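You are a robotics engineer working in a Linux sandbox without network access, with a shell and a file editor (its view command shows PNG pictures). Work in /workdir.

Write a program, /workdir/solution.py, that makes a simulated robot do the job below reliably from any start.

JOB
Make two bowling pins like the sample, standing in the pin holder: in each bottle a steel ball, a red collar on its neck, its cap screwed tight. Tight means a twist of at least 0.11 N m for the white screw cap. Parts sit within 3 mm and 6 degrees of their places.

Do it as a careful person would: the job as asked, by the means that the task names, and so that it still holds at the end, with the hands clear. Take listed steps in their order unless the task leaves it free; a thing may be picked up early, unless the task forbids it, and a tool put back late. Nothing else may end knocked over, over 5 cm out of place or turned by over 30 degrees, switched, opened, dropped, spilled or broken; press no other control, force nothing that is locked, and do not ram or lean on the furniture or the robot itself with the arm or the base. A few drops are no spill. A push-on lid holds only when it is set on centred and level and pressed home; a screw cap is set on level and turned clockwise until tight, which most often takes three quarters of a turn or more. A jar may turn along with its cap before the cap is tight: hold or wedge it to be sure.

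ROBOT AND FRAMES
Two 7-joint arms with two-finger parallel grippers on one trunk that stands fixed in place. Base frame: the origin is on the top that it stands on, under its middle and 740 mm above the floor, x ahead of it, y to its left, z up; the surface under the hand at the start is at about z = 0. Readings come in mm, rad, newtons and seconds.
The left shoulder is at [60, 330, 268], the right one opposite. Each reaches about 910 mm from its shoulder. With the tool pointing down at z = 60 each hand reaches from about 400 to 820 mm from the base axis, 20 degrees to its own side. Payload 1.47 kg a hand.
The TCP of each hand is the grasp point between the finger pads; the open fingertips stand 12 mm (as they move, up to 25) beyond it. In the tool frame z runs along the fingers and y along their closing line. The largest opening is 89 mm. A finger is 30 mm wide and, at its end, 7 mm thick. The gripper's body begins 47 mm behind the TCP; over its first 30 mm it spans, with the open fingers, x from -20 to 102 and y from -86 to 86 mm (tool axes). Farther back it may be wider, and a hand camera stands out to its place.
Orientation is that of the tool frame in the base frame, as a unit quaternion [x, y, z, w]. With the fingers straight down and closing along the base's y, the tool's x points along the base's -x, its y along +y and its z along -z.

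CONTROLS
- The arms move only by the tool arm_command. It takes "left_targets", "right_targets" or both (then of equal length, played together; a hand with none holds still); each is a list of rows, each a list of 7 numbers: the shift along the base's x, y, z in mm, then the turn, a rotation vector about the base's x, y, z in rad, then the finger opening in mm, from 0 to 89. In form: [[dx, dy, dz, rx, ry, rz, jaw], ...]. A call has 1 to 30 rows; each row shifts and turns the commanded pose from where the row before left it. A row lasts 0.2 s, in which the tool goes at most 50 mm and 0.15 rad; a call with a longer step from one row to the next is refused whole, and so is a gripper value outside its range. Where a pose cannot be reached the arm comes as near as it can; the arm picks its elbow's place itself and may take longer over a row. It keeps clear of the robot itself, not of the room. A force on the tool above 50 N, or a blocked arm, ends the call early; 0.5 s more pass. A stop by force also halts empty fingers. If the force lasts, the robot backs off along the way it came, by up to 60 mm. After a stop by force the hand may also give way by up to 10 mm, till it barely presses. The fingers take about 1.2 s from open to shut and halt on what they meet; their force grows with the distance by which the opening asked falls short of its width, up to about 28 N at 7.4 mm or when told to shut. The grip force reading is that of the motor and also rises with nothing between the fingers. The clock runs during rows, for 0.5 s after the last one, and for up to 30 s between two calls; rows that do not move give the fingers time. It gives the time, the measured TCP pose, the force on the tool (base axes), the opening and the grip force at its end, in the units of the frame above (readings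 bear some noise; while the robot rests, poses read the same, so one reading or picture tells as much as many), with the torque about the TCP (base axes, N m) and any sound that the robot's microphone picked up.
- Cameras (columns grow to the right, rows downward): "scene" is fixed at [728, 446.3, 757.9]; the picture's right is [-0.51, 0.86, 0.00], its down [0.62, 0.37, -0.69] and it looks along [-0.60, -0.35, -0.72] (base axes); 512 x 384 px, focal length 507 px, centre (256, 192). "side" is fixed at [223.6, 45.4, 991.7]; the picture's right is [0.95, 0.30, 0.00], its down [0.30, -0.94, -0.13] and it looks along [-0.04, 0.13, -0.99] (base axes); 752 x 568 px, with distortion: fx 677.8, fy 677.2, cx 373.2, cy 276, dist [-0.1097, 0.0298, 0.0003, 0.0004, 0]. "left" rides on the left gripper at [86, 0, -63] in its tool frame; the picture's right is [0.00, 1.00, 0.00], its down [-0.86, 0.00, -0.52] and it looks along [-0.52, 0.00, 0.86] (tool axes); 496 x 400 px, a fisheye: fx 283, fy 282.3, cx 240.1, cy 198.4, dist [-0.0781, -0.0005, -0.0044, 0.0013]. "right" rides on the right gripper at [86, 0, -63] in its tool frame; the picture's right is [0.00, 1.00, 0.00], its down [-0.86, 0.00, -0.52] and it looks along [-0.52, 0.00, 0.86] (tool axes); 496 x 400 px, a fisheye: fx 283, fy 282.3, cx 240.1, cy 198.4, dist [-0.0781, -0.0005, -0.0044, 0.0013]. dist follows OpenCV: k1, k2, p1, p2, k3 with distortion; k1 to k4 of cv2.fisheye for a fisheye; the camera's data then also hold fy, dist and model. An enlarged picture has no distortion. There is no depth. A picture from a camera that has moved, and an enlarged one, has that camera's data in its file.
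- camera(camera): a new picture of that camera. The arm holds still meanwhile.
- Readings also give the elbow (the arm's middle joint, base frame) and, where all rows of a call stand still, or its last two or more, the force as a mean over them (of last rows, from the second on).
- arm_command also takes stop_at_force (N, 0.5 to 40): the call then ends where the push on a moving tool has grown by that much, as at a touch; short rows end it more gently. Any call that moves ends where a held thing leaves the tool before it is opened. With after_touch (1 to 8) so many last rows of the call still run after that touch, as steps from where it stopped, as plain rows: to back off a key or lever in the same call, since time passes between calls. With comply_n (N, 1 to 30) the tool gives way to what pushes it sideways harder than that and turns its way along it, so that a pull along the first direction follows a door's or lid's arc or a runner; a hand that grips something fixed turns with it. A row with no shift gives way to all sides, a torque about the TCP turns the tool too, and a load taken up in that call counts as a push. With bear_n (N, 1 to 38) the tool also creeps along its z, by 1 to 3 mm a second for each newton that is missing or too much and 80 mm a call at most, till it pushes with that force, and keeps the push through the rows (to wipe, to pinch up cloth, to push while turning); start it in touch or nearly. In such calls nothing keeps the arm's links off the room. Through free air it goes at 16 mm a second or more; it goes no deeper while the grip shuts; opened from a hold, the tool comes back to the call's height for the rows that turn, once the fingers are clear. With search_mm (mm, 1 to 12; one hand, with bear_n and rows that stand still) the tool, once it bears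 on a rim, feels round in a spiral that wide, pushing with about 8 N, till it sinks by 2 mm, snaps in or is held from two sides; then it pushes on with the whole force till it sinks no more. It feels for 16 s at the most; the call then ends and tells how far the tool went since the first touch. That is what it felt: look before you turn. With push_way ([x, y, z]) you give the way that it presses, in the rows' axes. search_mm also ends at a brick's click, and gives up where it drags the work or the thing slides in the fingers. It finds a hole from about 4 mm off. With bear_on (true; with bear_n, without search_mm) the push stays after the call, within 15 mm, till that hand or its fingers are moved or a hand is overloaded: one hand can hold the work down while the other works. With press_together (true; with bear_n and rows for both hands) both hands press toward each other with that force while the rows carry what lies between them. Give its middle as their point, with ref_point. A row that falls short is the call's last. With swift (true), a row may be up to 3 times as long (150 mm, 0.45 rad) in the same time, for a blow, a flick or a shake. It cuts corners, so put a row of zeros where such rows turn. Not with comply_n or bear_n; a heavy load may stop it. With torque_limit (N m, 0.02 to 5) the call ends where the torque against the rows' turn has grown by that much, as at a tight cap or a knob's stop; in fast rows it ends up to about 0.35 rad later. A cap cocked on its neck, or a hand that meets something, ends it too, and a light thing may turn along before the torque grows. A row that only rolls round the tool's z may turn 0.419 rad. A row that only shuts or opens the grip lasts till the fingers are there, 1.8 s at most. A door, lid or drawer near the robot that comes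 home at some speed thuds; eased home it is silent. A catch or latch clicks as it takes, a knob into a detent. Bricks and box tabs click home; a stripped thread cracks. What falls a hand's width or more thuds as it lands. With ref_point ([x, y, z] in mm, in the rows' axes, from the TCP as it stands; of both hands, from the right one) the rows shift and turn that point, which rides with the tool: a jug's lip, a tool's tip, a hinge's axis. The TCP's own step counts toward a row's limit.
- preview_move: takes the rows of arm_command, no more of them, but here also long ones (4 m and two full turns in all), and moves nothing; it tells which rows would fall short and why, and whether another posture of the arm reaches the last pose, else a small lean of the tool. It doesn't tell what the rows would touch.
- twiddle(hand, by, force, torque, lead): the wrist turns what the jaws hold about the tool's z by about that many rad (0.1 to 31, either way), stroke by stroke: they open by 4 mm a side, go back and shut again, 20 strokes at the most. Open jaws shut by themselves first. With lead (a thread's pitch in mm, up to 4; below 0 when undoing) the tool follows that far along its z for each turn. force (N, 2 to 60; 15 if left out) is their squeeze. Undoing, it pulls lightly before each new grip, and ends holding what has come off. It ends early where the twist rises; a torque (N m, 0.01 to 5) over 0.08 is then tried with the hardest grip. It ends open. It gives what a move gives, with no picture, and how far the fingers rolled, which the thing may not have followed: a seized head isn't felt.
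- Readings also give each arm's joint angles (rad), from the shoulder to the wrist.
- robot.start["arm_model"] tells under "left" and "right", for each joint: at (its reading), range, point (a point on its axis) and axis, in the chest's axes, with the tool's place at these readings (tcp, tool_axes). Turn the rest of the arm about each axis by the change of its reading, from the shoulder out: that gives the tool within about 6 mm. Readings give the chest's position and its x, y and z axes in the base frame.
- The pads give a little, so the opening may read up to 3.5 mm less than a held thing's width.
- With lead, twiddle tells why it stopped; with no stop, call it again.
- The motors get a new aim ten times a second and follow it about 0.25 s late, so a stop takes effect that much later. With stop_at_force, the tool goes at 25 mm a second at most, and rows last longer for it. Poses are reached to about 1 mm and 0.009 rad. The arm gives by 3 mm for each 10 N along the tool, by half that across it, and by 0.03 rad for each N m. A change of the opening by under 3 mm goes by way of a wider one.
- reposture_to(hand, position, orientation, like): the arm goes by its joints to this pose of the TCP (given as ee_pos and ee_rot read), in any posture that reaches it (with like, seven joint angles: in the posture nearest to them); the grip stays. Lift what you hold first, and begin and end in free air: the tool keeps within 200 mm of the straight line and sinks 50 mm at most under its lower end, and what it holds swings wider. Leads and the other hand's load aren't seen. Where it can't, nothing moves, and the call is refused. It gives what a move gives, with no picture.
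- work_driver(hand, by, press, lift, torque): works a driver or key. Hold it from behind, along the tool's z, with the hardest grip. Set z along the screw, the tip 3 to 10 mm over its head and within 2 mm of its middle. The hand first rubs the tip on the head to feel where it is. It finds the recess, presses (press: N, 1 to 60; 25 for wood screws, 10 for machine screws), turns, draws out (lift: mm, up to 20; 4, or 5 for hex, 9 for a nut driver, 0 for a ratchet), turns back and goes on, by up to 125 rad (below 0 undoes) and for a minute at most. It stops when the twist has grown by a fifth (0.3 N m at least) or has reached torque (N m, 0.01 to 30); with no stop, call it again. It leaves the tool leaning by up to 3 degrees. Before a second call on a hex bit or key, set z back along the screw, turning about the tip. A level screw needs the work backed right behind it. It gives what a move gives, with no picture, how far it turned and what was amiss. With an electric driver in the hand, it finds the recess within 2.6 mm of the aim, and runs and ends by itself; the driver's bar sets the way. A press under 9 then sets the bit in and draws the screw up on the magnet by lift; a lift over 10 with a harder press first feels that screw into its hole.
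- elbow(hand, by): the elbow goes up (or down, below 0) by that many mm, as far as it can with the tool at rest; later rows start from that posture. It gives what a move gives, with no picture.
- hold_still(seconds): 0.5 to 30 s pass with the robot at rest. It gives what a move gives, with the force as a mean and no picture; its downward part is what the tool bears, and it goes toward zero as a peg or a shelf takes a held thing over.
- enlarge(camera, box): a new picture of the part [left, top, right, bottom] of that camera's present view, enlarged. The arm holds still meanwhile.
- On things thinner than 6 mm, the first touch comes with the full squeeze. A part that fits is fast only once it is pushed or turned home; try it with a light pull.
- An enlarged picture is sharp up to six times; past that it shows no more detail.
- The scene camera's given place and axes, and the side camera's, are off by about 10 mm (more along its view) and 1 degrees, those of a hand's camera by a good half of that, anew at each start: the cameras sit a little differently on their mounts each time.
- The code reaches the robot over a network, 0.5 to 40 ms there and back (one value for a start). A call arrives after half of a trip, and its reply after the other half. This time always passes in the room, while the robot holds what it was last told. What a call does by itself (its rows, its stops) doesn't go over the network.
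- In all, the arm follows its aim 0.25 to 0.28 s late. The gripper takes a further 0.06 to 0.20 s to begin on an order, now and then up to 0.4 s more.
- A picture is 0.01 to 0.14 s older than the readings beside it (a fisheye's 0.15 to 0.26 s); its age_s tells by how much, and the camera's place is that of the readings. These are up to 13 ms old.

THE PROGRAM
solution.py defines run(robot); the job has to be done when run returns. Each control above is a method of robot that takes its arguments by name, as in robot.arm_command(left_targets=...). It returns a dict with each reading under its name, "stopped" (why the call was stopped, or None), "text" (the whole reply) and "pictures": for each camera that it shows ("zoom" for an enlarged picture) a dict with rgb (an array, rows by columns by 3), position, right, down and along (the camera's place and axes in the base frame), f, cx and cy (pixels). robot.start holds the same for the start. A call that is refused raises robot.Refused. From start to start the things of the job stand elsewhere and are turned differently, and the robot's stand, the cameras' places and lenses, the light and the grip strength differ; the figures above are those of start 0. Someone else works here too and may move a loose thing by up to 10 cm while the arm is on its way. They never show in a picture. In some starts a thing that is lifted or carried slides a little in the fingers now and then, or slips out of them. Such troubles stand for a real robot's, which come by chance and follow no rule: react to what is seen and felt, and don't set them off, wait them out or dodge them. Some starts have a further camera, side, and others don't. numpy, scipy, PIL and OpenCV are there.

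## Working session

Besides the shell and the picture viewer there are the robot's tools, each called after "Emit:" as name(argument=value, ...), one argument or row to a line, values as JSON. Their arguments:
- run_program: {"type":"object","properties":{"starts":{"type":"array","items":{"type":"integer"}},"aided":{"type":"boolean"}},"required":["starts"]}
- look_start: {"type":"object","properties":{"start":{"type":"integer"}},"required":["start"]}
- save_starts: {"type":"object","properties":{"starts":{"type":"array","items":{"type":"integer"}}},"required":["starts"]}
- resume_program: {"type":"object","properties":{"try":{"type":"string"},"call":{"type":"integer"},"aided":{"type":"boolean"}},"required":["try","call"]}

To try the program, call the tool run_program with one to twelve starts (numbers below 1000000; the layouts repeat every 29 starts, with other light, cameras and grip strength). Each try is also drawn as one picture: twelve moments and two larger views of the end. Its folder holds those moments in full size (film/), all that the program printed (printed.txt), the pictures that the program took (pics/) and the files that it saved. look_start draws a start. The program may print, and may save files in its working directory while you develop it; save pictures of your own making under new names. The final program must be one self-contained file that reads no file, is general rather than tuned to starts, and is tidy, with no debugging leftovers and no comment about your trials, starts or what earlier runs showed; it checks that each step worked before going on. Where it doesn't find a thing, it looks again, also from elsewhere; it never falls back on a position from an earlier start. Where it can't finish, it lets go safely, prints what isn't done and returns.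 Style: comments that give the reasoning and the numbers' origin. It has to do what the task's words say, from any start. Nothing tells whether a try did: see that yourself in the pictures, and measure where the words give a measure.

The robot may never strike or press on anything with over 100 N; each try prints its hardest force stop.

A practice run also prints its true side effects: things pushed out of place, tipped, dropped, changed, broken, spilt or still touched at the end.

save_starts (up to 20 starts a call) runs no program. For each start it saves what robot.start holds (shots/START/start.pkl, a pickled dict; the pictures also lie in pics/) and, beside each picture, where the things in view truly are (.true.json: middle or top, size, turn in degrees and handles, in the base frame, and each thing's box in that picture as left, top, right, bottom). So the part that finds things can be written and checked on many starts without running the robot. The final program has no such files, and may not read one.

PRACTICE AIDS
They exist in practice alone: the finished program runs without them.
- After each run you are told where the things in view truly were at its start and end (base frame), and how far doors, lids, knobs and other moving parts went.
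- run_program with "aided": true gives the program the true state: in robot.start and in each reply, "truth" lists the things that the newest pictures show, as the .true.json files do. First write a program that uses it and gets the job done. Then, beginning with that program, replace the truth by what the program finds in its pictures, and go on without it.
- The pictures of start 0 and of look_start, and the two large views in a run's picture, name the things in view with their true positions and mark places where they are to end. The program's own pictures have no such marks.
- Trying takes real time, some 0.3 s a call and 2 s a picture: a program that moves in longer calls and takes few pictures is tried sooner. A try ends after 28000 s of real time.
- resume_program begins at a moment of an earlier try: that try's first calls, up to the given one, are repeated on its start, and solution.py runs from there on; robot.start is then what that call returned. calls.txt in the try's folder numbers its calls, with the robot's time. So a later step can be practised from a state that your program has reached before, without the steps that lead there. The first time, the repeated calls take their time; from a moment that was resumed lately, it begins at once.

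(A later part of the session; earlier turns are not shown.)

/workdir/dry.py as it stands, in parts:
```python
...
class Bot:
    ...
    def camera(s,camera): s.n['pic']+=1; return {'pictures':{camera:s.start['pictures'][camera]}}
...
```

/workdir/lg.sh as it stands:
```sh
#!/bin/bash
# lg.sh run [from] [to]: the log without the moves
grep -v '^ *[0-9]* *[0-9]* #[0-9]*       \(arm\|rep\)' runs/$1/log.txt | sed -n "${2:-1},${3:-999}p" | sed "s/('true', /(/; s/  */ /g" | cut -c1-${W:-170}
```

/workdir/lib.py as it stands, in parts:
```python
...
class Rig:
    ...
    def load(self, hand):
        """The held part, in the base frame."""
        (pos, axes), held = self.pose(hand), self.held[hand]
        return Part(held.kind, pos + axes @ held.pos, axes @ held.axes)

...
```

Emit:
run_program(
  starts=[1,2,4,5,6,7,11,20],
  aided=true,
)

```text
start 1: the program ran to its end; ended at 1015 s after 650 calls; force stops 0; side effects: big pin1 is still touched; pin lid1 is still touched; picture: runs/031_start1/film.png
truly, at the start (base frame, mm): empty white bottle middle [167.0, 115.0, 56.0], turned -161.0 degrees; steel ball middle [390.0, 22.0, 14.0], turned -156.0 degrees; red collar middle [453.0, 99.0, 5.0], turned -51.0 degrees; empty white bottle middle [461.0, 233.0, 56.0], turned 149.0 degrees; steel ball middle [171.0, -7.0, 8.0], turned -75.0 degrees; red collar middle [359.0, 171.0, 11.0], turned -148.0 degrees; white screw cap middle [206.0, 297.0, 15.0], turned -84.0 degrees; white screw cap middle [408.0, 352.0, 16.0], turned -45.0 degrees; red t-shirt middle [348.0, 580.0, 22.0]; pin work board middle [310.0, 160.0, 73.0], turned 90.0 degrees; pin holder middle [270.0, 160.0, 15.0], turned 90.0 degrees; folded t-shirt middle [89.0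, 550.0, 31.0], turned 91.0 degrees; folded t-shirt middle [89.0, 558.0, 10.0], turned 89.0 degrees; green long-sleeved shirt middle [319.0, -251.0, 26.0]
truly, at the end (base frame, mm): empty white bottle middle [279.0, 125.0, 68.0], turned 138.0 degrees; steel ball middle [275.0, 210.0, 24.0], turned -134.0 degrees; red collar middle [280.0, 124.0, 101.0], turned -113.0 degrees; empty white bottle middle [275.0, 210.0, 68.0], turned 174.0 degrees; steel ball middle [279.0, 125.0, 24.0], turned -156.0 degrees; red collar middle [275.0, 210.0, 101.0], turned -107.0 degrees; white screw cap middle [279.0, 125.0, 118.0], turned 94.0 degrees; white screw cap middle [275.0, 210.0, 122.0], turned -72.0 degrees; pin work board middle [310.0, 160.0, 73.0], turned 90.0 degrees; pin holder middle [276.0, 167.0, 15.0], turned 93.0 degrees; green long-sleeved shirt middle [319.0, -251.0, 26.0]
Setback: the right hand did not get hold of the collar
Setback: the cap did not get tight
Setback: the cap did not get tight
Setback: the cap did not get tight
stopped by hand

start 2: the program ran to its end; ended at 735 s after 420 calls; force stops 0; side effects: none; picture: runs/031_start2/film.png
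truly, at the start (base frame, mm): empty white bottle middle [454.0, 65.0, 56.0], turned -126.0 degrees; steel ball middle [340.0, 349.0, 14.0], turned 63.0 degrees; red collar middle [454.0, 195.0, 5.0], turned 43.0 degrees; empty white bottle middle [479.0, 144.0, 19.0], turned 88.0 degrees; steel ball middle [271.0, 504.0, 8.0], turned -69.0 degrees; red collar middle [453.0, 315.0, 5.0], turned 167.0 degrees; white screw cap middle [168.0, -16.0, 10.0], turned 125.0 degrees; white screw cap middle [313.0, -28.0, 16.0], turned -54.0 degrees; red t-shirt middle [348.0, 580.0, 22.0]; pin work board middle [310.0, 160.0, 73.0], turned 90.0 degrees; pin holder middle [270.0, 160.0, 15.0], turned 90.0 degrees; folded t-shirt middle [89.0, 550.0, 31.0], turned 91.0 degrees; green long-sleeved shirt middle [319.0, -251.0, 26.0]; folded t-shirt middle [90.0, 558.0, 10.0], turned 89.0 degrees
truly, at the end (base frame, mm): empty white bottle middle [243.0, 140.0, 51.0], turned -111.0 degrees; steel ball middle [270.0, 119.0, 26.0], turned 30.0 degrees; red collar middle [454.0, 195.0, 5.0], turned 43.0 degrees; empty white bottle middle [274.0, 207.0, 68.0], turned -69.0 degrees; steel ball middle [274.0, 207.0, 24.0], turned -77.0 degrees; red collar middle [274.0, 208.0, 101.0], turned 99.0 degrees; white screw cap middle [274.0, 207.0, 118.0], turned -32.0 degrees; white screw cap middle [313.0, -28.0, 16.0], turned -54.0 degrees; red t-shirt middle [348.0, 580.0, 22.0]; green long-sleeved shirt middle [319.0, -251.0, 26.0]; folded t-shirt middle [89.0, 550.0, 31.0], turned 91.0 degrees; folded t-shirt middle [90.0, 558.0, 10.0], turned 89.0 degrees
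Setback: the bottle is no longer where it was seen
Setback: the bottle is no longer where it was seen
Setback: the bottle is no longer where it was seen
Setback: the bottle is no longer where it was seen
Setback: the cap did not get tight
Setback: the cap did not get tight
Not done for one pin: put the ball in, put the collar in, put the cap in, tighten the cap
Not done for one pin: tighten the cap

start 4: the program ran to its end; ended at 1007 s after 650 calls; force stops 0; side effects: pin lid1 is still touched; big pin2 is still touched; picture: runs/031_start4/film.png
truly, at the start (base frame, mm): empty white bottle middle [457.0, 204.0, 56.0], turned 149.0 degrees; steel ball middle [201.0, 239.0, 8.0], turned 22.0 degrees; red collar middle [120.0, 233.0, 5.0], turned 141.0 degrees; empty white bottle middle [403.0, -5.0, 62.0], turned 33.0 degrees; steel ball middle [181.0, 121.0, 8.0], turned 163.0 degrees; red collar middle [390.0, 385.0, 11.0], turned 20.0 degrees; white screw cap middle [307.0, -56.0, 16.0], turned -141.0 degrees; white screw cap middle [282.0, 420.0, 13.0], turned -163.0 degrees; pin work board middle [310.0, 160.0, 73.0], turned 90.0 degrees; pin holder middle [270.0, 160.0, 15.0], turned 90.0 degrees; red t-shirt middle [348.0, 580.0, 22.0]; folded t-shirt middle [89.0, 550.0, 31.0], turned 91.0 degrees; green long-sleeved shirt middle [319.0, -251.0, 26.0]; folded t-shirt middle [90.0, 558.0, 10.0], turned 89.0 degrees
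truly, at the end (base frame, mm): empty white bottle middle [274.0, 205.0, 68.0], turned 141.0 degrees; steel ball middle [274.0, 205.0, 24.0], turned 32.0 degrees; red collar middle [280.0, 121.0, 102.0], turned -177.0 degrees; empty white bottle middle [279.0, 121.0, 69.0], turned -42.0 degrees; steel ball middle [278.0, 121.0, 24.0], turned 114.0 degrees; red collar middle [275.0, 204.0, 101.0], turned 24.0 degrees; white screw cap middle [280.0, 120.0, 118.0], turned -44.0 degrees; white screw cap middle [274.0, 205.0, 122.0], turned -123.0 degrees; pin work board middle [311.0, 160.0, 73.0], turned 90.0 degrees; pin holder middle [276.0, 163.0, 15.0], turned 92.0 degrees; green long-sleeved shirt middle [319.0, -251.0, 26.0]
Setback: the right hand did not get hold of the ball
Setback: the cap did not get tight
Setback: the cap did not get tight
Setback: the cap did not get tight
stopped by hand

start 5: the program ran to its end; ended at 966 s after 650 calls; force stops 0; side effects: big pin1 is still touched; pin lid1 is still touched; picture: runs/031_start5/film.png
truly, at the start (base frame, mm): empty white bottle middle [115.0, -15.0, 56.0], turned 172.0 degrees; steel ball middle [426.0, 150.0, 8.0], turned 86.0 degrees; red collar middle [387.0, 196.0, 11.0], turned -71.0 degrees; empty white bottle middle [281.0, 38.0, 62.0], turned 103.0 degrees; steel ball middle [238.0, 388.0, 14.0], turned 85.0 degrees; red collar middle [143.0, 205.0, 5.0], turned 58.0 degrees; white screw cap middle [408.0, -45.0, 16.0], turned -158.0 degrees; white screw cap middle [452.0, 200.0, 10.0], turned 84.0 degrees; red t-shirt middle [348.0, 580.0, 22.0]; pin work board middle [310.0, 160.0, 73.0], turned 90.0 degrees; green long-sleeved shirt middle [319.0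, -251.0, 26.0]; pin holder middle [270.0, 160.0, 15.0], turned 90.0 degrees
truly, at the end (base frame, mm): empty white bottle middle [283.0, 121.0, 68.0], turned 125.0 degrees; steel ball middle [282.0, 122.0, 24.0], turned 9.0 degrees; red collar middle [284.0, 122.0, 101.0], turned -169.0 degrees; empty white bottle middle [275.0, 208.0, 68.0], turned 117.0 degrees; steel ball middle [275.0, 208.0, 24.0], turned 168.0 degrees; red collar middle [274.0, 207.0, 101.0], turned 43.0 degrees; white screw cap middle [284.0, 121.0, 118.0], turned 10.0 degrees; white screw cap middle [275.0, 208.0, 122.0], turned 118.0 degrees; pin work board middle [311.0, 160.0, 73.0], turned 90.0 degrees; pin holder middle [278.0, 165.0, 15.0], turned 94.0 degrees; green long-sleeved shirt middle [319.0, -251.0, 26.0]
Setback: the cap did not get tight
Setback: the cap did not get tight
Setback: the cap did not get tight
stopped by hand

start 6: the program ran to its end; ended at 744 s after 478 calls; force stops 0; side effects: none; picture: runs/031_start6/film.png
truly, at the start (base frame, mm): empty white bottle middle [252.0, -44.0, 62.0], turned 141.0 degrees; steel ball middle [296.0, 133.0, 14.0], turned 142.0 degrees; red collar middle [374.0, 256.0, 8.0], turned -143.0 degrees; empty white bottle middle [335.0, 38.0, 62.0], turned 155.0 degrees; steel ball middle [114.0, 13.0, 8.0], turned -159.0 degrees; red collar middle [87.0, 60.0, 5.0], turned 4.0 degrees; white screw cap middle [409.0, 155.0, 10.0], turned -32.0 degrees; white screw cap middle [303.0, 364.0, 15.0], turned -130.0 degrees; red t-shirt middle [298.0, 530.0, 22.0]; pin work board middle [260.0, 110.0, 73.0], turned 90.0 degrees; pin holder middle [220.0, 110.0, 15.0], turned 90.0 degrees; green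 long-sleeved shirt middle [269.0, -301.0, 26.0]
truly, at the end (base frame, mm): empty white bottle middle [250.0, 59.0, 50.0], turned 160.0 degrees; steel ball middle [221.0, 161.0, 24.0], turned 128.0 degrees; red collar middle [221.0, 161.0, 101.0], turned -110.0 degrees; empty white bottle middle [221.0, 161.0, 68.0], turned 117.0 degrees; steel ball middle [218.0, 75.0, 27.0], turned -110.0 degrees; red collar middle [87.0, 60.0, 5.0], turned 4.0 degrees; white screw cap middle [409.0, 155.0, 10.0], turned -32.0 degrees; white screw cap middle [221.0, 161.0, 118.0], turned 151.0 degrees; red t-shirt middle [298.0, 530.0, 22.0]; green long-sleeved shirt middle [269.0, -301.0, 26.0]
Setback: the bottle is no longer where it was seen
Setback: the bottle is no longer where it was seen
Setback: the bottle is no longer where it was seen
Setback: the bottle is no longer where it was seen
Setback: the cap did not get tight
Setback: the cap did not get tight
Not done for one pin: put the ball in, put the collar in, put the cap in, tighten the cap
Not done for one pin: tighten the cap

start 7: the program ran to its end; ended at 1100 s after 650 calls; force stops 0; side effects: big pin1 is still touched; picture: runs/031_start7/film.png
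truly, at the start (base frame, mm): empty white bottle middle [105.0, 143.0, 56.0], turned 3.0 degrees; steel ball middle [192.0, 359.0, 8.0], turned 106.0 degrees; red collar middle [336.0, 398.0, 11.0], turned 154.0 degrees; empty white bottle middle [345.0, -36.0, 62.0], turned 102.0 degrees; steel ball middle [184.0, 210.0, 8.0], turned -168.0 degrees; red collar middle [403.0, 260.0, 11.0], turned -58.0 degrees; white screw cap middle [394.0, 387.0, 16.0], turned 4.0 degrees; white screw cap middle [448.0, -10.0, 10.0], turned -2.0 degrees; red t-shirt middle [348.0, 580.0, 22.0]; pin work board middle [310.0, 160.0, 73.0], turned 90.0 degrees; pin holder middle [270.0, 160.0, 15.0], turned 90.0 degrees; folded t-shirt middle [89.0, 550.0, 31.0], turned 91.0 degrees; green long-sleeved shirt middle [319.0, -251.0, 26.0]; folded t-shirt middle [90.0, 558.0, 10.0], turned 89.0 degrees
truly, at the end (base frame, mm): empty white bottle middle [271.0, 208.0, 68.0], turned -26.0 degrees; steel ball middle [271.0, 208.0, 24.0], turned 126.0 degrees; red collar middle [270.0, 208.0, 101.0], turned 68.0 degrees; empty white bottle middle [273.0, 124.0, 68.0], turned 39.0 degrees; steel ball middle [273.0, 124.0, 24.0], turned 179.0 degrees; red collar middle [272.0, 124.0, 101.0], turned -106.0 degrees; white screw cap middle [271.0, 208.0, 118.0], turned -138.0 degrees; white screw cap middle [273.0, 124.0, 118.0], turned 114.0 degrees; pin holder middle [272.0, 166.0, 15.0], turned 92.0 degrees; pin work board middle [310.0, 160.0, 73.0], turned 90.0 degrees; red t-shirt middle [348.0, 580.0, 22.0]; folded t-shirt middle [89.0, 550.0, 31.0], turned 91.0 degrees; folded t-shirt middle [90.0, 558.0, 10.0], turned 89.0 degrees
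Setback: the cap did not get tight
Setback: the cap did not get tight
Setback: the cap did not get tight
Setback: the cap did not get tight
stopped by hand

start 11: the program ran to its end; ended at 718 s after 417 calls; force stops 0; side effects: none; picture: runs/031_start11/film.png
truly, at the start (base frame, mm): empty white bottle middle [297.0, 453.0, 62.0], turned -17.0 degrees; steel ball middle [152.0, 372.0, 8.0], turned 150.0 degrees; red collar middle [343.0, 231.0, 11.0], turned 118.0 degrees; empty white bottle middle [407.0, 147.0, 56.0], turned -24.0 degrees; steel ball middle [112.0, 215.0, 8.0], turned -26.0 degrees; red collar middle [386.0, 412.0, 5.0], turned 20.0 degrees; white screw cap middle [372.0, 56.0, 13.0], turned -56.0 degrees; white screw cap middle [420.0, 319.0, 10.0], turned -43.0 degrees; red t-shirt middle [298.0, 680.0, 22.0]; pin work board middle [260.0, 260.0, 73.0], turned 90.0 degrees; green long-sleeved shirt middle [269.0, -151.0, 26.0]; pin holder middle [220.0, 260.0, 15.0], turned 90.0 degrees
truly, at the end (base frame, mm): empty white bottle middle [221.0, 307.0, 68.0], turned -67.0 degrees; steel ball middle [62.0, 285.0, 8.0], turned 121.0 degrees; red collar middle [221.0, 220.0, 101.0], turned 116.0 degrees; empty white bottle middle [221.0, 221.0, 68.0], turned -28.0 degrees; steel ball middle [221.0, 221.0, 24.0], turned 115.0 degrees; red collar middle [386.0, 412.0, 5.0], turned 20.0 degrees; white screw cap middle [221.0, 221.0, 118.0], turned 112.0 degrees; white screw cap middle [420.0, 319.0, 10.0], turned -43.0 degrees; red t-shirt middle [298.0, 680.0, 22.0]; green long-sleeved shirt middle [269.0, -151.0, 26.0]
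Setback: the left hand did not get hold of the ball
Setback: no ball was found
Setback: no ball was found
Setback: no ball was found
Setback: the cap did not get tight
Setback: the cap did not get tight
Not done for one pin: tighten the cap
Not done for one pin: put the ball in, put the collar in, put the cap in, tighten the cap

start 20: the program ran to its end; ended at 971 s after 650 calls; force stops 0; side effects: big pin2 is still touched; pin lid2 is still touched; picture: runs/031_start20/film.png
truly, at the start (base frame, mm): empty white bottle middle [428.0, 41.0, 19.0], turned -77.0 degrees; steel ball middle [84.0, 135.0, 8.0], turned -62.0 degrees; red collar middle [294.0, 336.0, 11.0], turned 37.0 degrees; empty white bottle middle [415.0, -88.0, 56.0], turned -164.0 degrees; steel ball middle [148.0, -6.0, 8.0], turned -75.0 degrees; red collar middle [57.0, 134.0, 5.0], turned 159.0 degrees; white screw cap middle [140.0, 188.0, 10.0], turned -33.0 degrees; white screw cap middle [402.0, 82.0, 10.0], turned -36.0 degrees; red t-shirt middle [298.0, 530.0, 22.0]; pin work board middle [260.0, 110.0, 73.0], turned 90.0 degrees; pin holder middle [220.0, 110.0, 15.0], turned 90.0 degrees
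truly, at the end (base frame, mm): empty white bottle middle [221.0, 158.0, 68.0], turned 53.0 degrees; steel ball middle [221.0, 158.0, 24.0], turned -140.0 degrees; red collar middle [220.0, 158.0, 101.0], turned 40.0 degrees; empty white bottle middle [230.0, 72.0, 68.0], turned 127.0 degrees; steel ball middle [229.0, 73.0, 24.0], turned -145.0 degrees; red collar middle [230.0, 72.0, 101.0], turned 92.0 degrees; white screw cap middle [221.0, 158.0, 122.0], turned -59.0 degrees; white screw cap middle [231.0, 71.0, 118.0], turned 78.0 degrees; pin work board middle [261.0, 110.0, 73.0], turned 90.0 degrees; pin holder middle [225.0, 115.0, 15.0], turned 94.0 degrees; green long-sleeved shirt middle [269.0, -301.0, 26.0]
Setback: the cap did not get tight
Setback: the cap did not get tight
Setback: the cap did not get tight
stopped by hand
```

```bash
cd /workdir; cat > t23.py <<'E'
import pickle,sys,numpy as np
from scipy.spatial.transform import Rotation as R
for run in sys.argv[2:]:
  Q=pickle.load(open(f'runs/{run}/readings.pkl','rb'));out=[];prev=None
  for q in Q:
    if 'ref_point' in q['args']:
        h='left' if 'left_targets' in q['args'] else 'right';o='right' if h=='left' else 'left'
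        d=-(R.from_quat(q[h+'_ee_rot'])*R.from_quat(prev[h+'_ee_rot']).inv()).as_rotvec()[2]
        out.append('%s%d:%.2f/%d'%('' if 'torque_limit' not in q['args'] else 'F*' if q['stopped'] else 'F',q['n'],d,100*(q[o+'_ft_torque'][2]-q[h+'_ft_torque'][2])/2+.5))
        gf=q[h+'_gripper_force']
    prev=q
  print(run,'gf',gf,' '.join(out[:int(sys.argv[1])]))
E
python3 t23.py 28 031_start{1,2,5,11}
```

```text
031_start1 gf 28.0 F273:2.20/-3 F278:2.21/-2 F283:2.20/1 F287:2.20/-3 F*291:0.35/11 292:0.05/-14 F*293:0.24/10 294:0.04/-59 F295:1.41/-30 F*300:0.01/15 301:0.05/-21 F*302:0.06/18 303:0.05/-18 F*304:0.45/12 305:0.05/-19 F*306:0.03/7 307:0.04/-62 F308:1.07/-13 F*353:0.03/18 354:0.04/-40 F*355:1.93/9 F*360:0.02/8 361:0.05/-37 F*362:0.72/15 363:0.04/-18 F*364:0.09/18 365:0.05/-18 F*366:0.36/19
031_start2 gf 24.3 F262:2.20/-2 F268:2.20/-1 F273:2.20/-1 F278:2.20/-2 F*284:0.36/10 285:0.06/-15 F*286:0.68/13 287:0.05/-18 F*288:0.03/9 289:0.04/-53 F290:0.77/-31 F*295:0.01/11 296:0.05/-33 F*297:1.16/11 298:0.04/-50 F299:0.75/-32 F*303:0.02/9 304:0.05/-36 F*305:1.18/11 306:0.04/-41 F307:0.73/-30 F*353:0.02/11 354:0.04/-31 F*355:0.58/6 F*356:0.02/0 F*357:0.01/5 F*358:0.01/1 F*359:0.01/6
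031_start5 gf 27.9 F235:2.20/-3 F240:2.20/-4 F247:2.20/-2 F251:2.20/-1 F*258:0.36/12 259:0.05/-12 F*260:0.25/13 261:0.05/-17 F*262:0.07/17 263:0.05/-21 F*264:0.10/14 265:0.05/-18 F*266:0.21/10 267:0.04/-17 F*268:0.03/19 269:0.05/-19 F*270:0.08/15 271:0.05/-16 F*272:0.07/16 273:0.05/-16 F*277:0.03/13 278:0.06/-18 F*279:0.03/18 280:0.05/-19 F*281:0.09/15 282:0.05/-18 F*283:0.12/14 284:0.05/-21
031_start11 gf 27.4 F252:2.20/1 F259:2.19/1 F265:2.20/0 F271:2.20/-1 F*277:0.36/14 278:0.05/-13 F*279:0.25/13 280:0.05/-20 F*281:0.03/9 282:0.05/-20 F*283:0.13/17 284:0.04/-16 F*285:0.41/13 286:0.04/-42 F*287:0.01/7 288:0.04/-58 F289:0.26/-21 F*294:0.04/19 295:0.04/-23 F*296:0.10/16 297:0.04/-34 F*298:0.03/10 299:0.04/-47 F300:1.61/-24 F*342:0.02/14 343:0.05/-15 F*344:0.20/15 345:0.05/-24
```

```bash
cd /workdir && grep -h -i "sound\|crack\|thud\|click" runs/031_*/log.txt | sed 's/  */ /g' | cut -c1-220 | head; for s in 2 6; do W=190 ./lg.sh 031_start$s | awk '/SETBACK/{n++} n<2' | tail -n 22; echo; done
```

```text
 247 148 #94 arm r 1 [268.8, 118.9, 152.2] F [0.17, 0.26, 0.2] Tz -0.02 0.03 w 29.9 q7 1.131 ['heard: thud']
 299 177 #117 arm r 1 [273.3, 204.8, 152.6] F [-0.01, 0.21, -0.15] Tz 0.01 0.0 w 29.9 q7 -2.452 ['heard: thud']
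 227 140 #82 arm r 1 [220.8, 218.8, 153.3] F [-0.06, 0.2, 0.17] Tz 0.0 0.03 w 29.7 q7 2.084 ['heard: thud']
 220 132 #82 arm l 1 [271.2, 117.4, 153.2] F [0.14, -0.08, -0.08] Tz 0.01 0.02 w 30.6 q7 -2.354 ['heard: thud']
 590 326 #188 arm l 1 [268.7, 203.9, 153.5] F [0.03, 0.05, 0.02] Tz 0.0 0.0 w 29.9 q7 0.674 ['heard: thud']
 217 132 #86 arm r 1 [212.9, 70.1, 152.1] F [0.13, 0.12, -0.2] Tz 0.0 0.01 w 30.5 q7 1.723 ['heard: thud']
 276 165 #110 arm r 1 [225.9, 152.3, 151.5] F [0.18, -0.16, -0.07] Tz -0.02 -0.01 w 30.2 q7 -1.902 ['heard: thud']
 204 119 #79 arm l 1 [272.7, 119.0, 151.4] F [0.13, -0.15, -0.04] Tz 0.02 0.01 w 30.0 q7 -1.829 ['heard: thud']
 367 213 #135 arm r 1 [263.0, 203.3, 157.0] F [-0.04, 0.29, -0.04] Tz -0.02 0.0 w 29.0 q7 1.216 ['heard: thud']
 209 126 #81 arm l 1 [273.9, 118.3, 156.5] F [-0.12, 0.01, -0.14] Tz -0.02 -0.01 w 29.5 q7 -2.564 ['heard: thud']
 204 124 #74 fit_in left pin-1:1
 211 126 #76 fit aim<fit_in v16 ball 0.98/52 [269.4 118.8 164.2] moved [0.4 0.5 0.4] tilt 0.2 ([270.0, 118.0, 164.0], 1)
 211 126 #76 fit locate<aim v16 bottle 0.96/363 [270.9 117.7 68. ] moved [ 1.4 -0.6 0. ] tilt 0.0 ([271.0, 117.0, 68.0], 0)
 224 135 #84 is_home pin-1:1 ball left
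 229 137 #86 fit locate<holds_ball v17 bottle 0.10/233 [272.7 118.7 68. ] moved [1.9 1. 0. ] tilt 0.0 ([248.0, 127.0, 69.0], 29)
 229 137 #86 fit locate<holds_ball v17 bottle 0.09/233 [272.7 118.9 68. ] moved [-3.2 1.2 0. ] tilt 0.0 ([248.0, 127.0, 69.0], 29)
 229 137 #86 fit locate<holds_ball v17 bottle 0.09/233 [271.8 120.2 68. ] moved [-1.6 -1.8 0. ] tilt 0.0 ([248.0, 127.0, 69.0], 29)
 229 137 #86 fit locate<holds_ball v17 bottle 0.11/242 [267.7 122.2 68. ] moved [-0.7 0.2 0. ] tilt 0.0 ([248.0, 127.0, 69.0], 29)
 230 137 #86 fit locate<holds_ball v17 bottle 0.12/255 [265.2 116.4 68. ] moved [-0.7 -1.3 0. ] tilt 0.0 ([248.0, 127.0, 69.0], 29)
 230 137 #86 fit locate<holds_ball v17 bottle 0.16/256 [265.6 116. 68. ] moved [-2.8 2.6 0. ] tilt 0.0 ([248.0, 127.0, 69.0], 29)
 230 137 #86 fit locate<holds_ball v17 bottle 0.10/242 [270.9 114.9 68. ] moved [-2.5 1.6 0. ] tilt 0.0 ([248.0, 127.0, 69.0], 29)
 230 137 #86 fit locate<holds_ball v17 bottle 0.06/214 [282. 117.8 68. ] moved [1.1 0.1 0. ] tilt 0.0 ([248.0, 127.0, 69.0], 29)
 230 137 #86 fit locate<holds_ball v17 bottle 0.03/203 [280.3 124.6 68. ] moved [1.3 1. 0. ] tilt 0.0 ([248.0, 127.0, 69.0], 29)
 230 137 #86 fit locate<holds_ball v17 bottle 0.03/152 [275.1 134.4 68. ] moved [1.1 7.2 0. ] tilt 0.0 ([248.0, 127.0, 69.0], 29)
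 230 137 #86 fit locate<holds_ball v17 bottle 0.06/231 [264.4 125. 68. ] moved [-3.4 -2.2 0. ] tilt 0.0 ([248.0, 127.0, 69.0], 29)
 231 137 #86 fit locate<holds_ball v17 bottle 0.13/220 [261. 123.2 68. ] moved [-1.8 -0.4 0. ] tilt 0.0 ([248.0, 127.0, 69.0], 29)
 231 137 #86 fit locate<holds_ball v17 bottle 0.09/237 [262.6 117.2 68. ] moved [ 1.7 -0.5 0. ] tilt 0.0 ([248.0, 127.0, 69.0], 29)
 231 137 #86 fit locate<holds_ball v17 bottle 0.06/219 [262.9 108.9 68. ] moved [ 0.1 -2.9 0. ] tilt 0.0 ([248.0, 127.0, 69.0], 29)
 231 137 #86 fit locate<holds_ball v17 bottle 0.05/200 [266.1 105.7 68. ] moved [-1.7 -2.5 0. ] tilt 0.0 ([248.0, 127.0, 69.0], 29)
 231 137 #86 fit locate<holds_ball v17 bottle 0.12/193 [277.3 105.5 68. ] moved [ 3.3 -2.7 0. ] tilt 0.0 ([248.0, 127.0, 69.0], 29)
 231 137 #86 fit locate<holds_ball v17 bottle 0.05/226 [277.4 108.5 68. ] moved [-1.6 -3.3 0. ] tilt 0.0 ([248.0, 127.0, 69.0], 29)
 231 137 #86 SETBACK in is_home the bottle is no longer where it was seen

 191 116 #77 fit_in left pin-1:1
 198 119 #80 fit aim<fit_in v16 ball 0.83/48 [220.3 66.7 162.3] moved [ 0.6 0.6 -1.4] tilt 0.3 ([220.0, 66.0, 164.0], 1)
 198 119 #80 fit locate<aim v16 bottle 0.86/266 [221. 66.7 68. ] moved [1.6 1.1 0. ] tilt 0.0 ([221.0, 66.0, 68.0], 0)
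 210 128 #88 is_home pin-1:1 ball left
 215 129 #90 fit locate<holds_ball v17 bottle 0.18/242 [218.4 67.6 68. ] moved [-2.7 0.9 0. ] tilt 0.0 ([251.0, 53.0, 50.0], 68)
 215 129 #90 fit locate<holds_ball v17 bottle 0.11/218 [229.2 65.9 68. ] moved [ 3.2 -0.8 0. ] tilt 0.0 ([251.0, 53.0, 50.0], 68)
 215 129 #90 fit locate<holds_ball v17 bottle 0.15/233 [220.4 71.2 68. ] moved [-3.1 0.1 0. ] tilt 0.0 ([251.0, 53.0, 50.0], 68)
 215 129 #90 fit locate<holds_ball v17 bottle 0.11/233 [219.4 70.1 68. ] moved [ 0.9 -0.9 0. ] tilt 0.0 ([251.0, 53.0, 50.0], 68)
 215 129 #90 fit locate<holds_ball v17 bottle 0.21/242 [218.3 66.6 68. ] moved [ 2.3 -0.1 0. ] tilt 0.0 ([251.0, 53.0, 50.0], 68)
 215 129 #90 fit locate<holds_ball v17 bottle 0.19/242 [218.3 66.6 68. ] moved [-0.2 4.2 0. ] tilt 0.0 ([251.0, 53.0, 50.0], 68)
 215 129 #90 fit locate<holds_ball v17 bottle 0.08/242 [223.8 63.7 68. ] moved [0.3 1.4 0. ] tilt 0.0 ([251.0, 53.0, 50.0], 68)
 216 129 #90 fit locate<holds_ball v17 bottle 0.11/193 [233.6 64.5 68. ] moved [ 2.6 -2.2 0. ] tilt 0.0 ([251.0, 53.0, 50.0], 68)
 216 129 #90 fit locate<holds_ball v17 bottle 0.05/220 [229.8 70.3 68. ] moved [ 0.7 -2.3 0. ] tilt 0.0 ([251.0, 53.0, 50.0], 68)
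 216 129 #90 fit locate<holds_ball v17 bottle 0.10/233 [222. 73.5 68. ] moved [-2.1 -2.7 0. ] tilt 0.0 ([251.0, 53.0, 50.0], 68)
 216 129 #90 fit locate<holds_ball v17 bottle 0.16/219 [216.6 75.8 68. ] moved [-1.3 -0.4 0. ] tilt 0.0 ([251.0, 53.0, 50.0], 68)
 216 129 #90 fit locate<holds_ball v17 bottle 0.16/232 [213. 76. 68.] moved [0.1 3.4 0. ] tilt 0.0 ([251.0, 53.0, 50.0], 68)
 216 129 #90 fit locate<holds_ball v17 bottle 0.21/256 [213. 68.6 68. ] moved [2. 1.9 0. ] tilt 0.0 ([251.0, 53.0, 50.0], 68)
 216 129 #90 fit locate<holds_ball v17 bottle 0.09/203 [208.8 58.8 68. ] moved [-4.1 -2.1 0. ] tilt 0.0 ([251.0, 53.0, 50.0], 68)
 217 129 #90 fit locate<holds_ball v17 bottle 0.08/223 [217.5 55.6 68. ] moved [-0.4 -1.6 0. ] tilt 0.0 ([251.0, 53.0, 50.0], 68)
 217 129 #90 fit locate<holds_ball v17 bottle 0.09/211 [228.1 55.4 68. ] moved [ 4. -1.7 0. ] tilt 0.0 ([251.0, 53.0, 50.0], 68)
 217 129 #90 fit locate<holds_ball v17 bottle 0.09/192 [231.1 59.2 68. ] moved [ 2. -1.7 0. ] tilt 0.0 ([251.0, 53.0, 50.0], 68)
 217 129 #90 SETBACK in is_home the bottle is no longer where it was seen
```

```bash
cd /workdir && sed -i "s#^grep -v \(.*\) runs#grep -v \1 runs#; s#| sed -n#| awk '{k=\$3 \$4 \$5 \$6 \$7; if (\$4==\"fit\" \&\& k==p) {s=\$0; next} if (s) print s \" (last)\"; s=\"\"; p=k; print}' | sed -n#" lg.sh && grep "#\(7[7-9]\|8[0-6]\) " runs/031_start2/log.txt | grep -v "  fit " | sed 's/  */ /g' | cut -c1-200;  grep "#\(8[1-9]\|90\) " runs/031_start6/log.txt | grep -v "  fit " | sed 's/  */ /g' | cut -c1-200; python3 vz.py 4 031_start2:16,17 031_start6:16,17
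```

```text
 213 128 #77 arm l 3 [271.4, 116.9, 160.8] F [0.7, 0.4, -0.1] Tz 0.0 0.02 w 16.1 q7 -2.354 
 215 129 #78 arm l 2 [271.5, 116.8, 157.2] F [-0.6, 0.1, 0.1] Tz -0.02 0.0 w 16.1 q7 -2.354 
 216 130 #79 arm l 2 [270.7, 117.8, 157.2] F [-0.3, -0.9, 0.3] Tz -0.04 -0.02 w 16.1 q7 -2.354 
 217 130 #80 arm l 2 [271.3, 116.8, 156.0] F [-0.6, -0.1, -0.9] Tz 0.03 0.0 w 16.1 q7 -2.354 
 218 131 #81 arm l 2 {'stop_at_force': 6.0} [271.1, 117.5, 153.2] F [-0.8, -0.1, -0.1] Tz 0.0 -0.04 w 16.1 q7 -2.354 
 220 132 #82 arm l 1 [271.2, 117.4, 153.2] F [0.14, -0.08, -0.08] Tz 0.01 0.02 w 30.6 q7 -2.354 ['heard: thud']
 222 134 #83 arm l 5 [271.0, 117.6, 192.5] F [0.5, 0.0, -0.8] Tz -0.03 0.0 w 30.6 q7 -2.354 
 224 135 #84 arm l 3 [270.3, 117.1, 237.2] F [0.0, -0.1, -0.7] Tz -0.01 0.02 w 30.6 q7 -2.351 
 224 135 #84 is_home pin-1:1 ball left
 226 137 #85 rep l 0 [318.3, 144.6, 173.8] F [-0.1, 0.3, 0.1] Tz 0.01 -0.01 w 30.2 q7 -2.358 
 231 137 #86 SETBACK in is_home the bottle is no longer where it was seen
 231 137 #86 SETBACK in advance the bottle is no longer where it was seen
 231 137 #86 back_off
 200 120 #81 arm l 3 [222.4, 65.3, 165.6] F [-0.5, -0.2, -0.8] Tz 0.0 -0.01 w 15.8 q7 -2.381 
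 201 121 #82 arm l 2 [221.2, 65.3, 162.3] F [-0.1, -0.2, -0.3] Tz 0.0 0.02 w 15.8 q7 -2.381 
 202 122 #83 arm l 2 [221.0, 66.6, 160.5] F [1.3, 0.5, -0.4] Tz 0.0 0.02 w 15.8 q7 -2.384 
 203 123 #84 arm l 2 [221.0, 66.5, 160.6] F [0.0, -0.6, 0.1] Tz -0.02 -0.01 w 15.8 q7 -2.384 
 204 124 #85 arm l 2 {'stop_at_force': 6.0} [221.5, 66.0, 156.2] F [-0.5, -0.1, -1.0] Tz 0.0 0.0 w 15.8 q7 -2.386 
 207 125 #86 arm l 1 [221.5, 66.0, 156.2] F [-0.19, 0.31, 0.01] Tz 0.03 -0.04 w 29.5 q7 -2.386 
 209 127 #87 arm l 5 [230.6, 66.5, 195.5] F [-0.2, 0.3, -0.2] Tz 0.02 0.06 w 29.5 q7 -2.377 
 210 128 #88 arm l 3 [239.5, 66.1, 236.9] F [0.6, -0.7, 0.4] Tz 0.02 -0.03 w 29.5 q7 -2.367 
 210 128 #88 is_home pin-1:1 ball left
 212 129 #89 rep l 0 [276.3, 67.1, 172.9] F [0.2, -0.6, -0.8] Tz 0.04 0.03 w 29.5 q7 -2.543 
 217 129 #90 SETBACK in is_home the bottle is no longer where it was seen
 217 129 #90 SETBACK in advance the bottle is no longer where it was seen
 217 129 #90 back_off
[(496, 496, 3), (496, 496, 3), (496, 496, 3), (496, 496, 3)]
```

View /workdir/v/m.png

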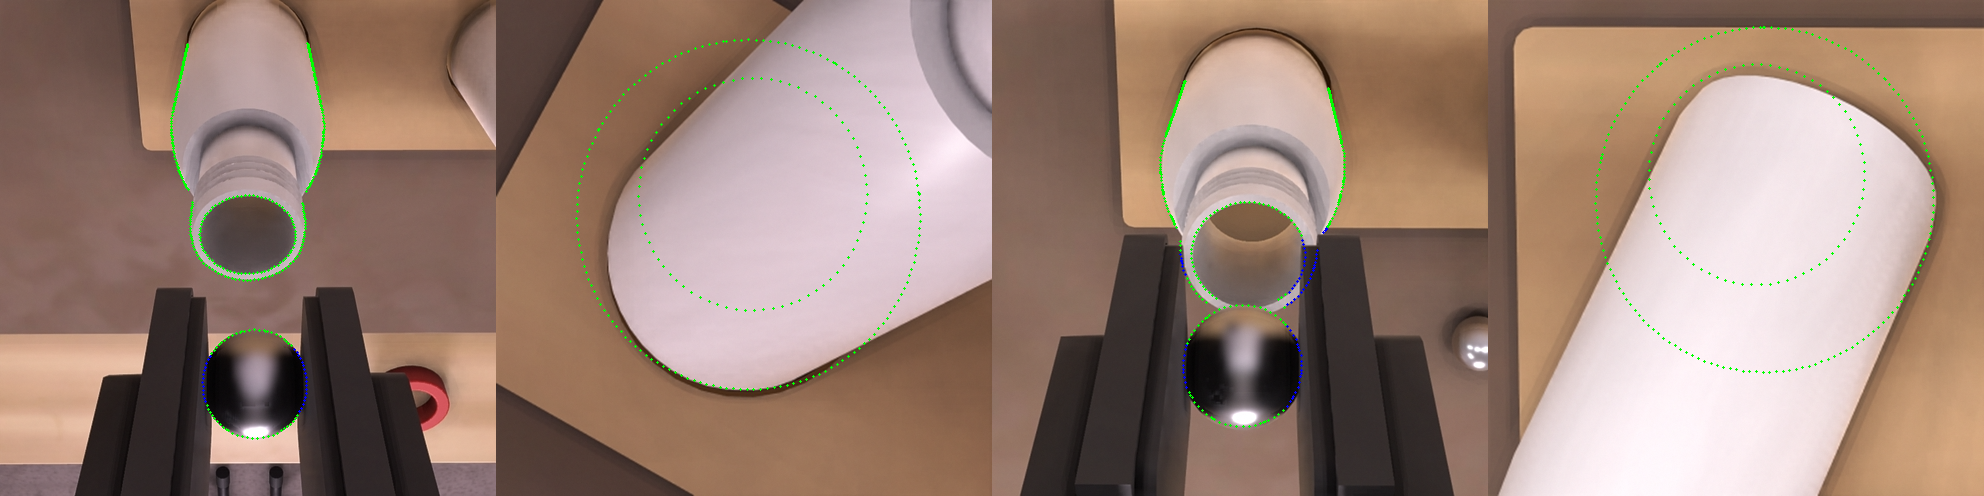

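```bash
cd /workdir && sed -n '84,92p' runs/031_start6/calls.txt | cut -c1-150; python3 - <<'E'
import pickle
Q=pickle.load(open('/workdir/runs/031_start6/readings.pkl','rb'))
S=[(q['name'],q['args']) for q in Q if 86<=q['n']<=89]
open('/workdir/solution.py','w').write('''
S=%r
def run(robot):
    def show(tag):
        r=robot.camera(camera='scene')
        print(tag,[(t['name'][-6:],t['centre'],t['tilt']) for t in r['truth'] if t['name'].endswith(('bottle','ball'))])
    show('start')
    for n,k in S:
        r=getattr(robot,n)(**k); print(n,r['left_ee_pos'],r['t'],[l for l in r['text'].split('\\n') if 'heard' in l]); show(n)
'''%S)
print(S[-1]); print([q['left_joint angles'] for q in Q if 88<=q['n']<=89])
E
```

```text
84 123.2 s arm_command
85 124.2 s arm_command
86 125.3 s arm_command
87 126.8 s arm_command
88 127.9 s arm_command
89 129.1 s reposture_to
90 129.5 s enlarge
91 136.4 s reposture_to
92 137.2 s reposture_to
('reposture_to', {'hand': 'left', 'position': [275.6849788305035, 66.70778883365458, 173.48317993930735], 'like': [0.7955574953957674, -0.12965601155011638, -0.07668295623334424, 2.33288959573845, 0.263359988721563, 1.255572406405392, -2.5428702928870295], 'orientation': [1.0282480158085157e-16, 0.9800665778412414, 7.871699545892142e-16, -0.19866933079506188]})
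[[0.853, -0.372, -0.016, 2.368, 0.194, 1.335, -2.367], [0.82, -0.129, -0.105, 2.334, 0.265, 1.255, -2.543]]
```

Emit:
resume_program(
  try="031_start6",
  call=85,
  aided=true,
)

```text
start 6: the program ran to its end; ended at 128 s after 9 calls; force stops 0; side effects: none; picture: runs/032_start6/film.png
truly, at the start (base frame, mm): empty white bottle middle [252.0, -44.0, 62.0], turned 141.0 degrees; steel ball middle [296.0, 133.0, 14.0], turned 142.0 degrees; red collar middle [374.0, 256.0, 8.0], turned -143.0 degrees; empty white bottle middle [335.0, 38.0, 62.0], turned 155.0 degrees; steel ball middle [114.0, 13.0, 8.0], turned -159.0 degrees; red collar middle [87.0, 60.0, 5.0], turned 4.0 degrees; white screw cap middle [409.0, 155.0, 10.0], turned -32.0 degrees; white screw cap middle [303.0, 364.0, 15.0], turned -130.0 degrees; red t-shirt middle [298.0, 530.0, 22.0]; pin work board middle [260.0, 110.0, 73.0], turned 90.0 degrees; pin holder middle [220.0, 110.0, 15.0], turned 90.0 degrees; green long-sleeved shirt middle [269.0, -301.0, 26.0]
truly, at the end (base frame, mm): empty white bottle middle [222.0, 66.0, 68.0], turned 151.0 degrees; steel ball middle [296.0, 133.0, 14.0], turned 142.0 degrees; red collar middle [374.0, 256.0, 8.0], turned -143.0 degrees; empty white bottle middle [221.0, 152.0, 68.0], turned 144.0 degrees; steel ball middle [222.0, 66.0, 24.0], turned -117.0 degrees; red collar middle [87.0, 60.0, 5.0], turned 4.0 degrees; white screw cap middle [409.0, 155.0, 10.0], turned -32.0 degrees; white screw cap middle [303.0, 364.0, 15.0], turned -130.0 degrees; pin work board middle [260.0, 110.0, 73.0], turned 90.0 degrees; pin holder middle [221.0, 110.0, 15.0], turned 90.0 degrees; green long-sleeved shirt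 middle [269.0, -301.0, 26.0]
start [('bottle', [222.0, 66.0, 68.0], 0), ('l ball', [296.0, 133.0, 14.0], 0), ('bottle', [221.0, 152.0, 68.0], 0), ('l ball', [220.0, 66.0, 135.0], 0)]
arm_command [221.4, 65.6, 157.0] 124.5 []
arm_command [('bottle', [222.0, 66.0, 68.0], 0), ('l ball', [296.0, 133.0, 14.0], 0), ('bottle', [221.0, 152.0, 68.0], 0), ('l ball', [222.0, 66.0, 24.0], 22)]
arm_command [230.7, 66.4, 195.3] 126.1 []
arm_command [('bottle', [222.0, 66.0, 68.0], 0), ('l ball', [296.0, 133.0, 14.0], 0), ('bottle', [221.0, 152.0, 68.0], 0), ('l ball', [222.0, 66.0, 24.0], 22)]
arm_command [239.4, 65.4, 236.9] 127.2 []
arm_command [('bottle', [222.0, 66.0, 68.0], 0), ('l ball', [296.0, 133.0, 14.0], 0), ('bottle', [221.0, 152.0, 68.0], 0), ('l ball', [222.0, 66.0, 24.0], 22)]
reposture_to [276.5, 66.9, 173.4] 128.2 []
reposture_to [('bottle', [222.0, 66.0, 68.0], 0), ('l ball', [296.0, 133.0, 14.0], 0), ('bottle', [221.0, 152.0, 68.0], 0), ('l ball', [222.0, 66.0, 24.0], 22)]
```

```bash
cd /workdir && cat > solution.py <<'E'
def run(robot):
    for k in range(3):
        r=robot.camera(camera='scene')
        print(r.get('t'),[(t['name'][-6:],t['centre'],t['tilt']) for t in r['truth'] if t['name'].endswith(('bottle','ball'))])
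        robot.hold_still(seconds=0.5)
E
```

```text
(no output)
```

Emit:
resume_program(
  try="031_start6",
  call=86,
  aided=true,
)

```text
start 6: the program ran to its end; ended at 128 s after 6 calls; force stops 0; side effects: none; picture: runs/033_start6/film.png
truly, at the start (base frame, mm): empty white bottle middle [252.0, -44.0, 62.0], turned 141.0 degrees; steel ball middle [296.0, 133.0, 14.0], turned 142.0 degrees; red collar middle [374.0, 256.0, 8.0], turned -143.0 degrees; empty white bottle middle [335.0, 38.0, 62.0], turned 155.0 degrees; steel ball middle [114.0, 13.0, 8.0], turned -159.0 degrees; red collar middle [87.0, 60.0, 5.0], turned 4.0 degrees; white screw cap middle [409.0, 155.0, 10.0], turned -32.0 degrees; white screw cap middle [303.0, 364.0, 15.0], turned -130.0 degrees; red t-shirt middle [298.0, 530.0, 22.0]; pin work board middle [260.0, 110.0, 73.0], turned 90.0 degrees; pin holder middle [220.0, 110.0, 15.0], turned 90.0 degrees; green long-sleeved shirt middle [269.0, -301.0, 26.0]
truly, at the end (base frame, mm): empty white bottle middle [222.0, 66.0, 68.0], turned 151.0 degrees; steel ball middle [296.0, 133.0, 14.0], turned 142.0 degrees; red collar middle [374.0, 256.0, 8.0], turned -143.0 degrees; empty white bottle middle [221.0, 152.0, 68.0], turned 144.0 degrees; steel ball middle [222.0, 66.0, 24.0], turned -117.0 degrees; red collar middle [87.0, 60.0, 5.0], turned 4.0 degrees; white screw cap middle [409.0, 155.0, 10.0], turned -32.0 degrees; white screw cap middle [303.0, 364.0, 15.0], turned -130.0 degrees; pin work board middle [260.0, 110.0, 73.0], turned 90.0 degrees; pin holder middle [221.0, 110.0, 15.0], turned 90.0 degrees; green long-sleeved shirt middle [269.0, -301.0, 26.0]
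None [('bottle', [222.0, 66.0, 68.0], 0), ('l ball', [296.0, 133.0, 14.0], 0), ('bottle', [221.0, 152.0, 68.0], 0), ('l ball', [222.0, 66.0, 24.0], 25)]
None [('bottle', [222.0, 66.0, 68.0], 0), ('l ball', [296.0, 133.0, 14.0], 0), ('bottle', [221.0, 152.0, 68.0], 0), ('l ball', [222.0, 66.0, 24.0], 25)]
None [('bottle', [222.0, 66.0, 68.0], 0), ('l ball', [296.0, 133.0, 14.0], 0), ('bottle', [221.0, 152.0, 68.0], 0), ('l ball', [222.0, 66.0, 24.0], 25)]
```

Emit:
resume_program(
  try="031_start6",
  call=89,
  aided=true,
)

```text
start 6: the program ran to its end; ended at 132 s after 6 calls; force stops 0; side effects: none; picture: runs/034_start6/film.png
truly, at the start (base frame, mm): empty white bottle middle [252.0, -44.0, 62.0], turned 141.0 degrees; steel ball middle [296.0, 133.0, 14.0], turned 142.0 degrees; red collar middle [374.0, 256.0, 8.0], turned -143.0 degrees; empty white bottle middle [335.0, 38.0, 62.0], turned 155.0 degrees; steel ball middle [114.0, 13.0, 8.0], turned -159.0 degrees; red collar middle [87.0, 60.0, 5.0], turned 4.0 degrees; white screw cap middle [409.0, 155.0, 10.0], turned -32.0 degrees; white screw cap middle [303.0, 364.0, 15.0], turned -130.0 degrees; red t-shirt middle [298.0, 530.0, 22.0]; pin work board middle [260.0, 110.0, 73.0], turned 90.0 degrees; pin holder middle [220.0, 110.0, 15.0], turned 90.0 degrees; green long-sleeved shirt middle [269.0, -301.0, 26.0]
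truly, at the end (base frame, mm): empty white bottle middle [222.0, 66.0, 68.0], turned 151.0 degrees; steel ball middle [296.0, 133.0, 14.0], turned 142.0 degrees; red collar middle [374.0, 256.0, 8.0], turned -143.0 degrees; empty white bottle middle [221.0, 152.0, 68.0], turned 144.0 degrees; steel ball middle [222.0, 66.0, 24.0], turned -117.0 degrees; red collar middle [87.0, 60.0, 5.0], turned 4.0 degrees; white screw cap middle [409.0, 155.0, 10.0], turned -32.0 degrees; white screw cap middle [303.0, 364.0, 15.0], turned -130.0 degrees; pin work board middle [260.0, 110.0, 73.0], turned 90.0 degrees; pin holder middle [221.0, 110.0, 15.0], turned 90.0 degrees; green long-sleeved shirt middle [269.0, -301.0, 26.0]
None [('bottle', [222.0, 66.0, 68.0], 0), ('l ball', [296.0, 133.0, 14.0], 0), ('bottle', [221.0, 152.0, 68.0], 0), ('l ball', [222.0, 66.0, 24.0], 25)]
None [('bottle', [222.0, 66.0, 68.0], 0), ('l ball', [296.0, 133.0, 14.0], 0), ('bottle', [221.0, 152.0, 68.0], 0), ('l ball', [222.0, 66.0, 24.0], 25)]
None [('bottle', [222.0, 66.0, 68.0], 0), ('l ball', [296.0, 133.0, 14.0], 0), ('bottle', [221.0, 152.0, 68.0], 0), ('l ball', [222.0, 66.0, 24.0], 25)]
```

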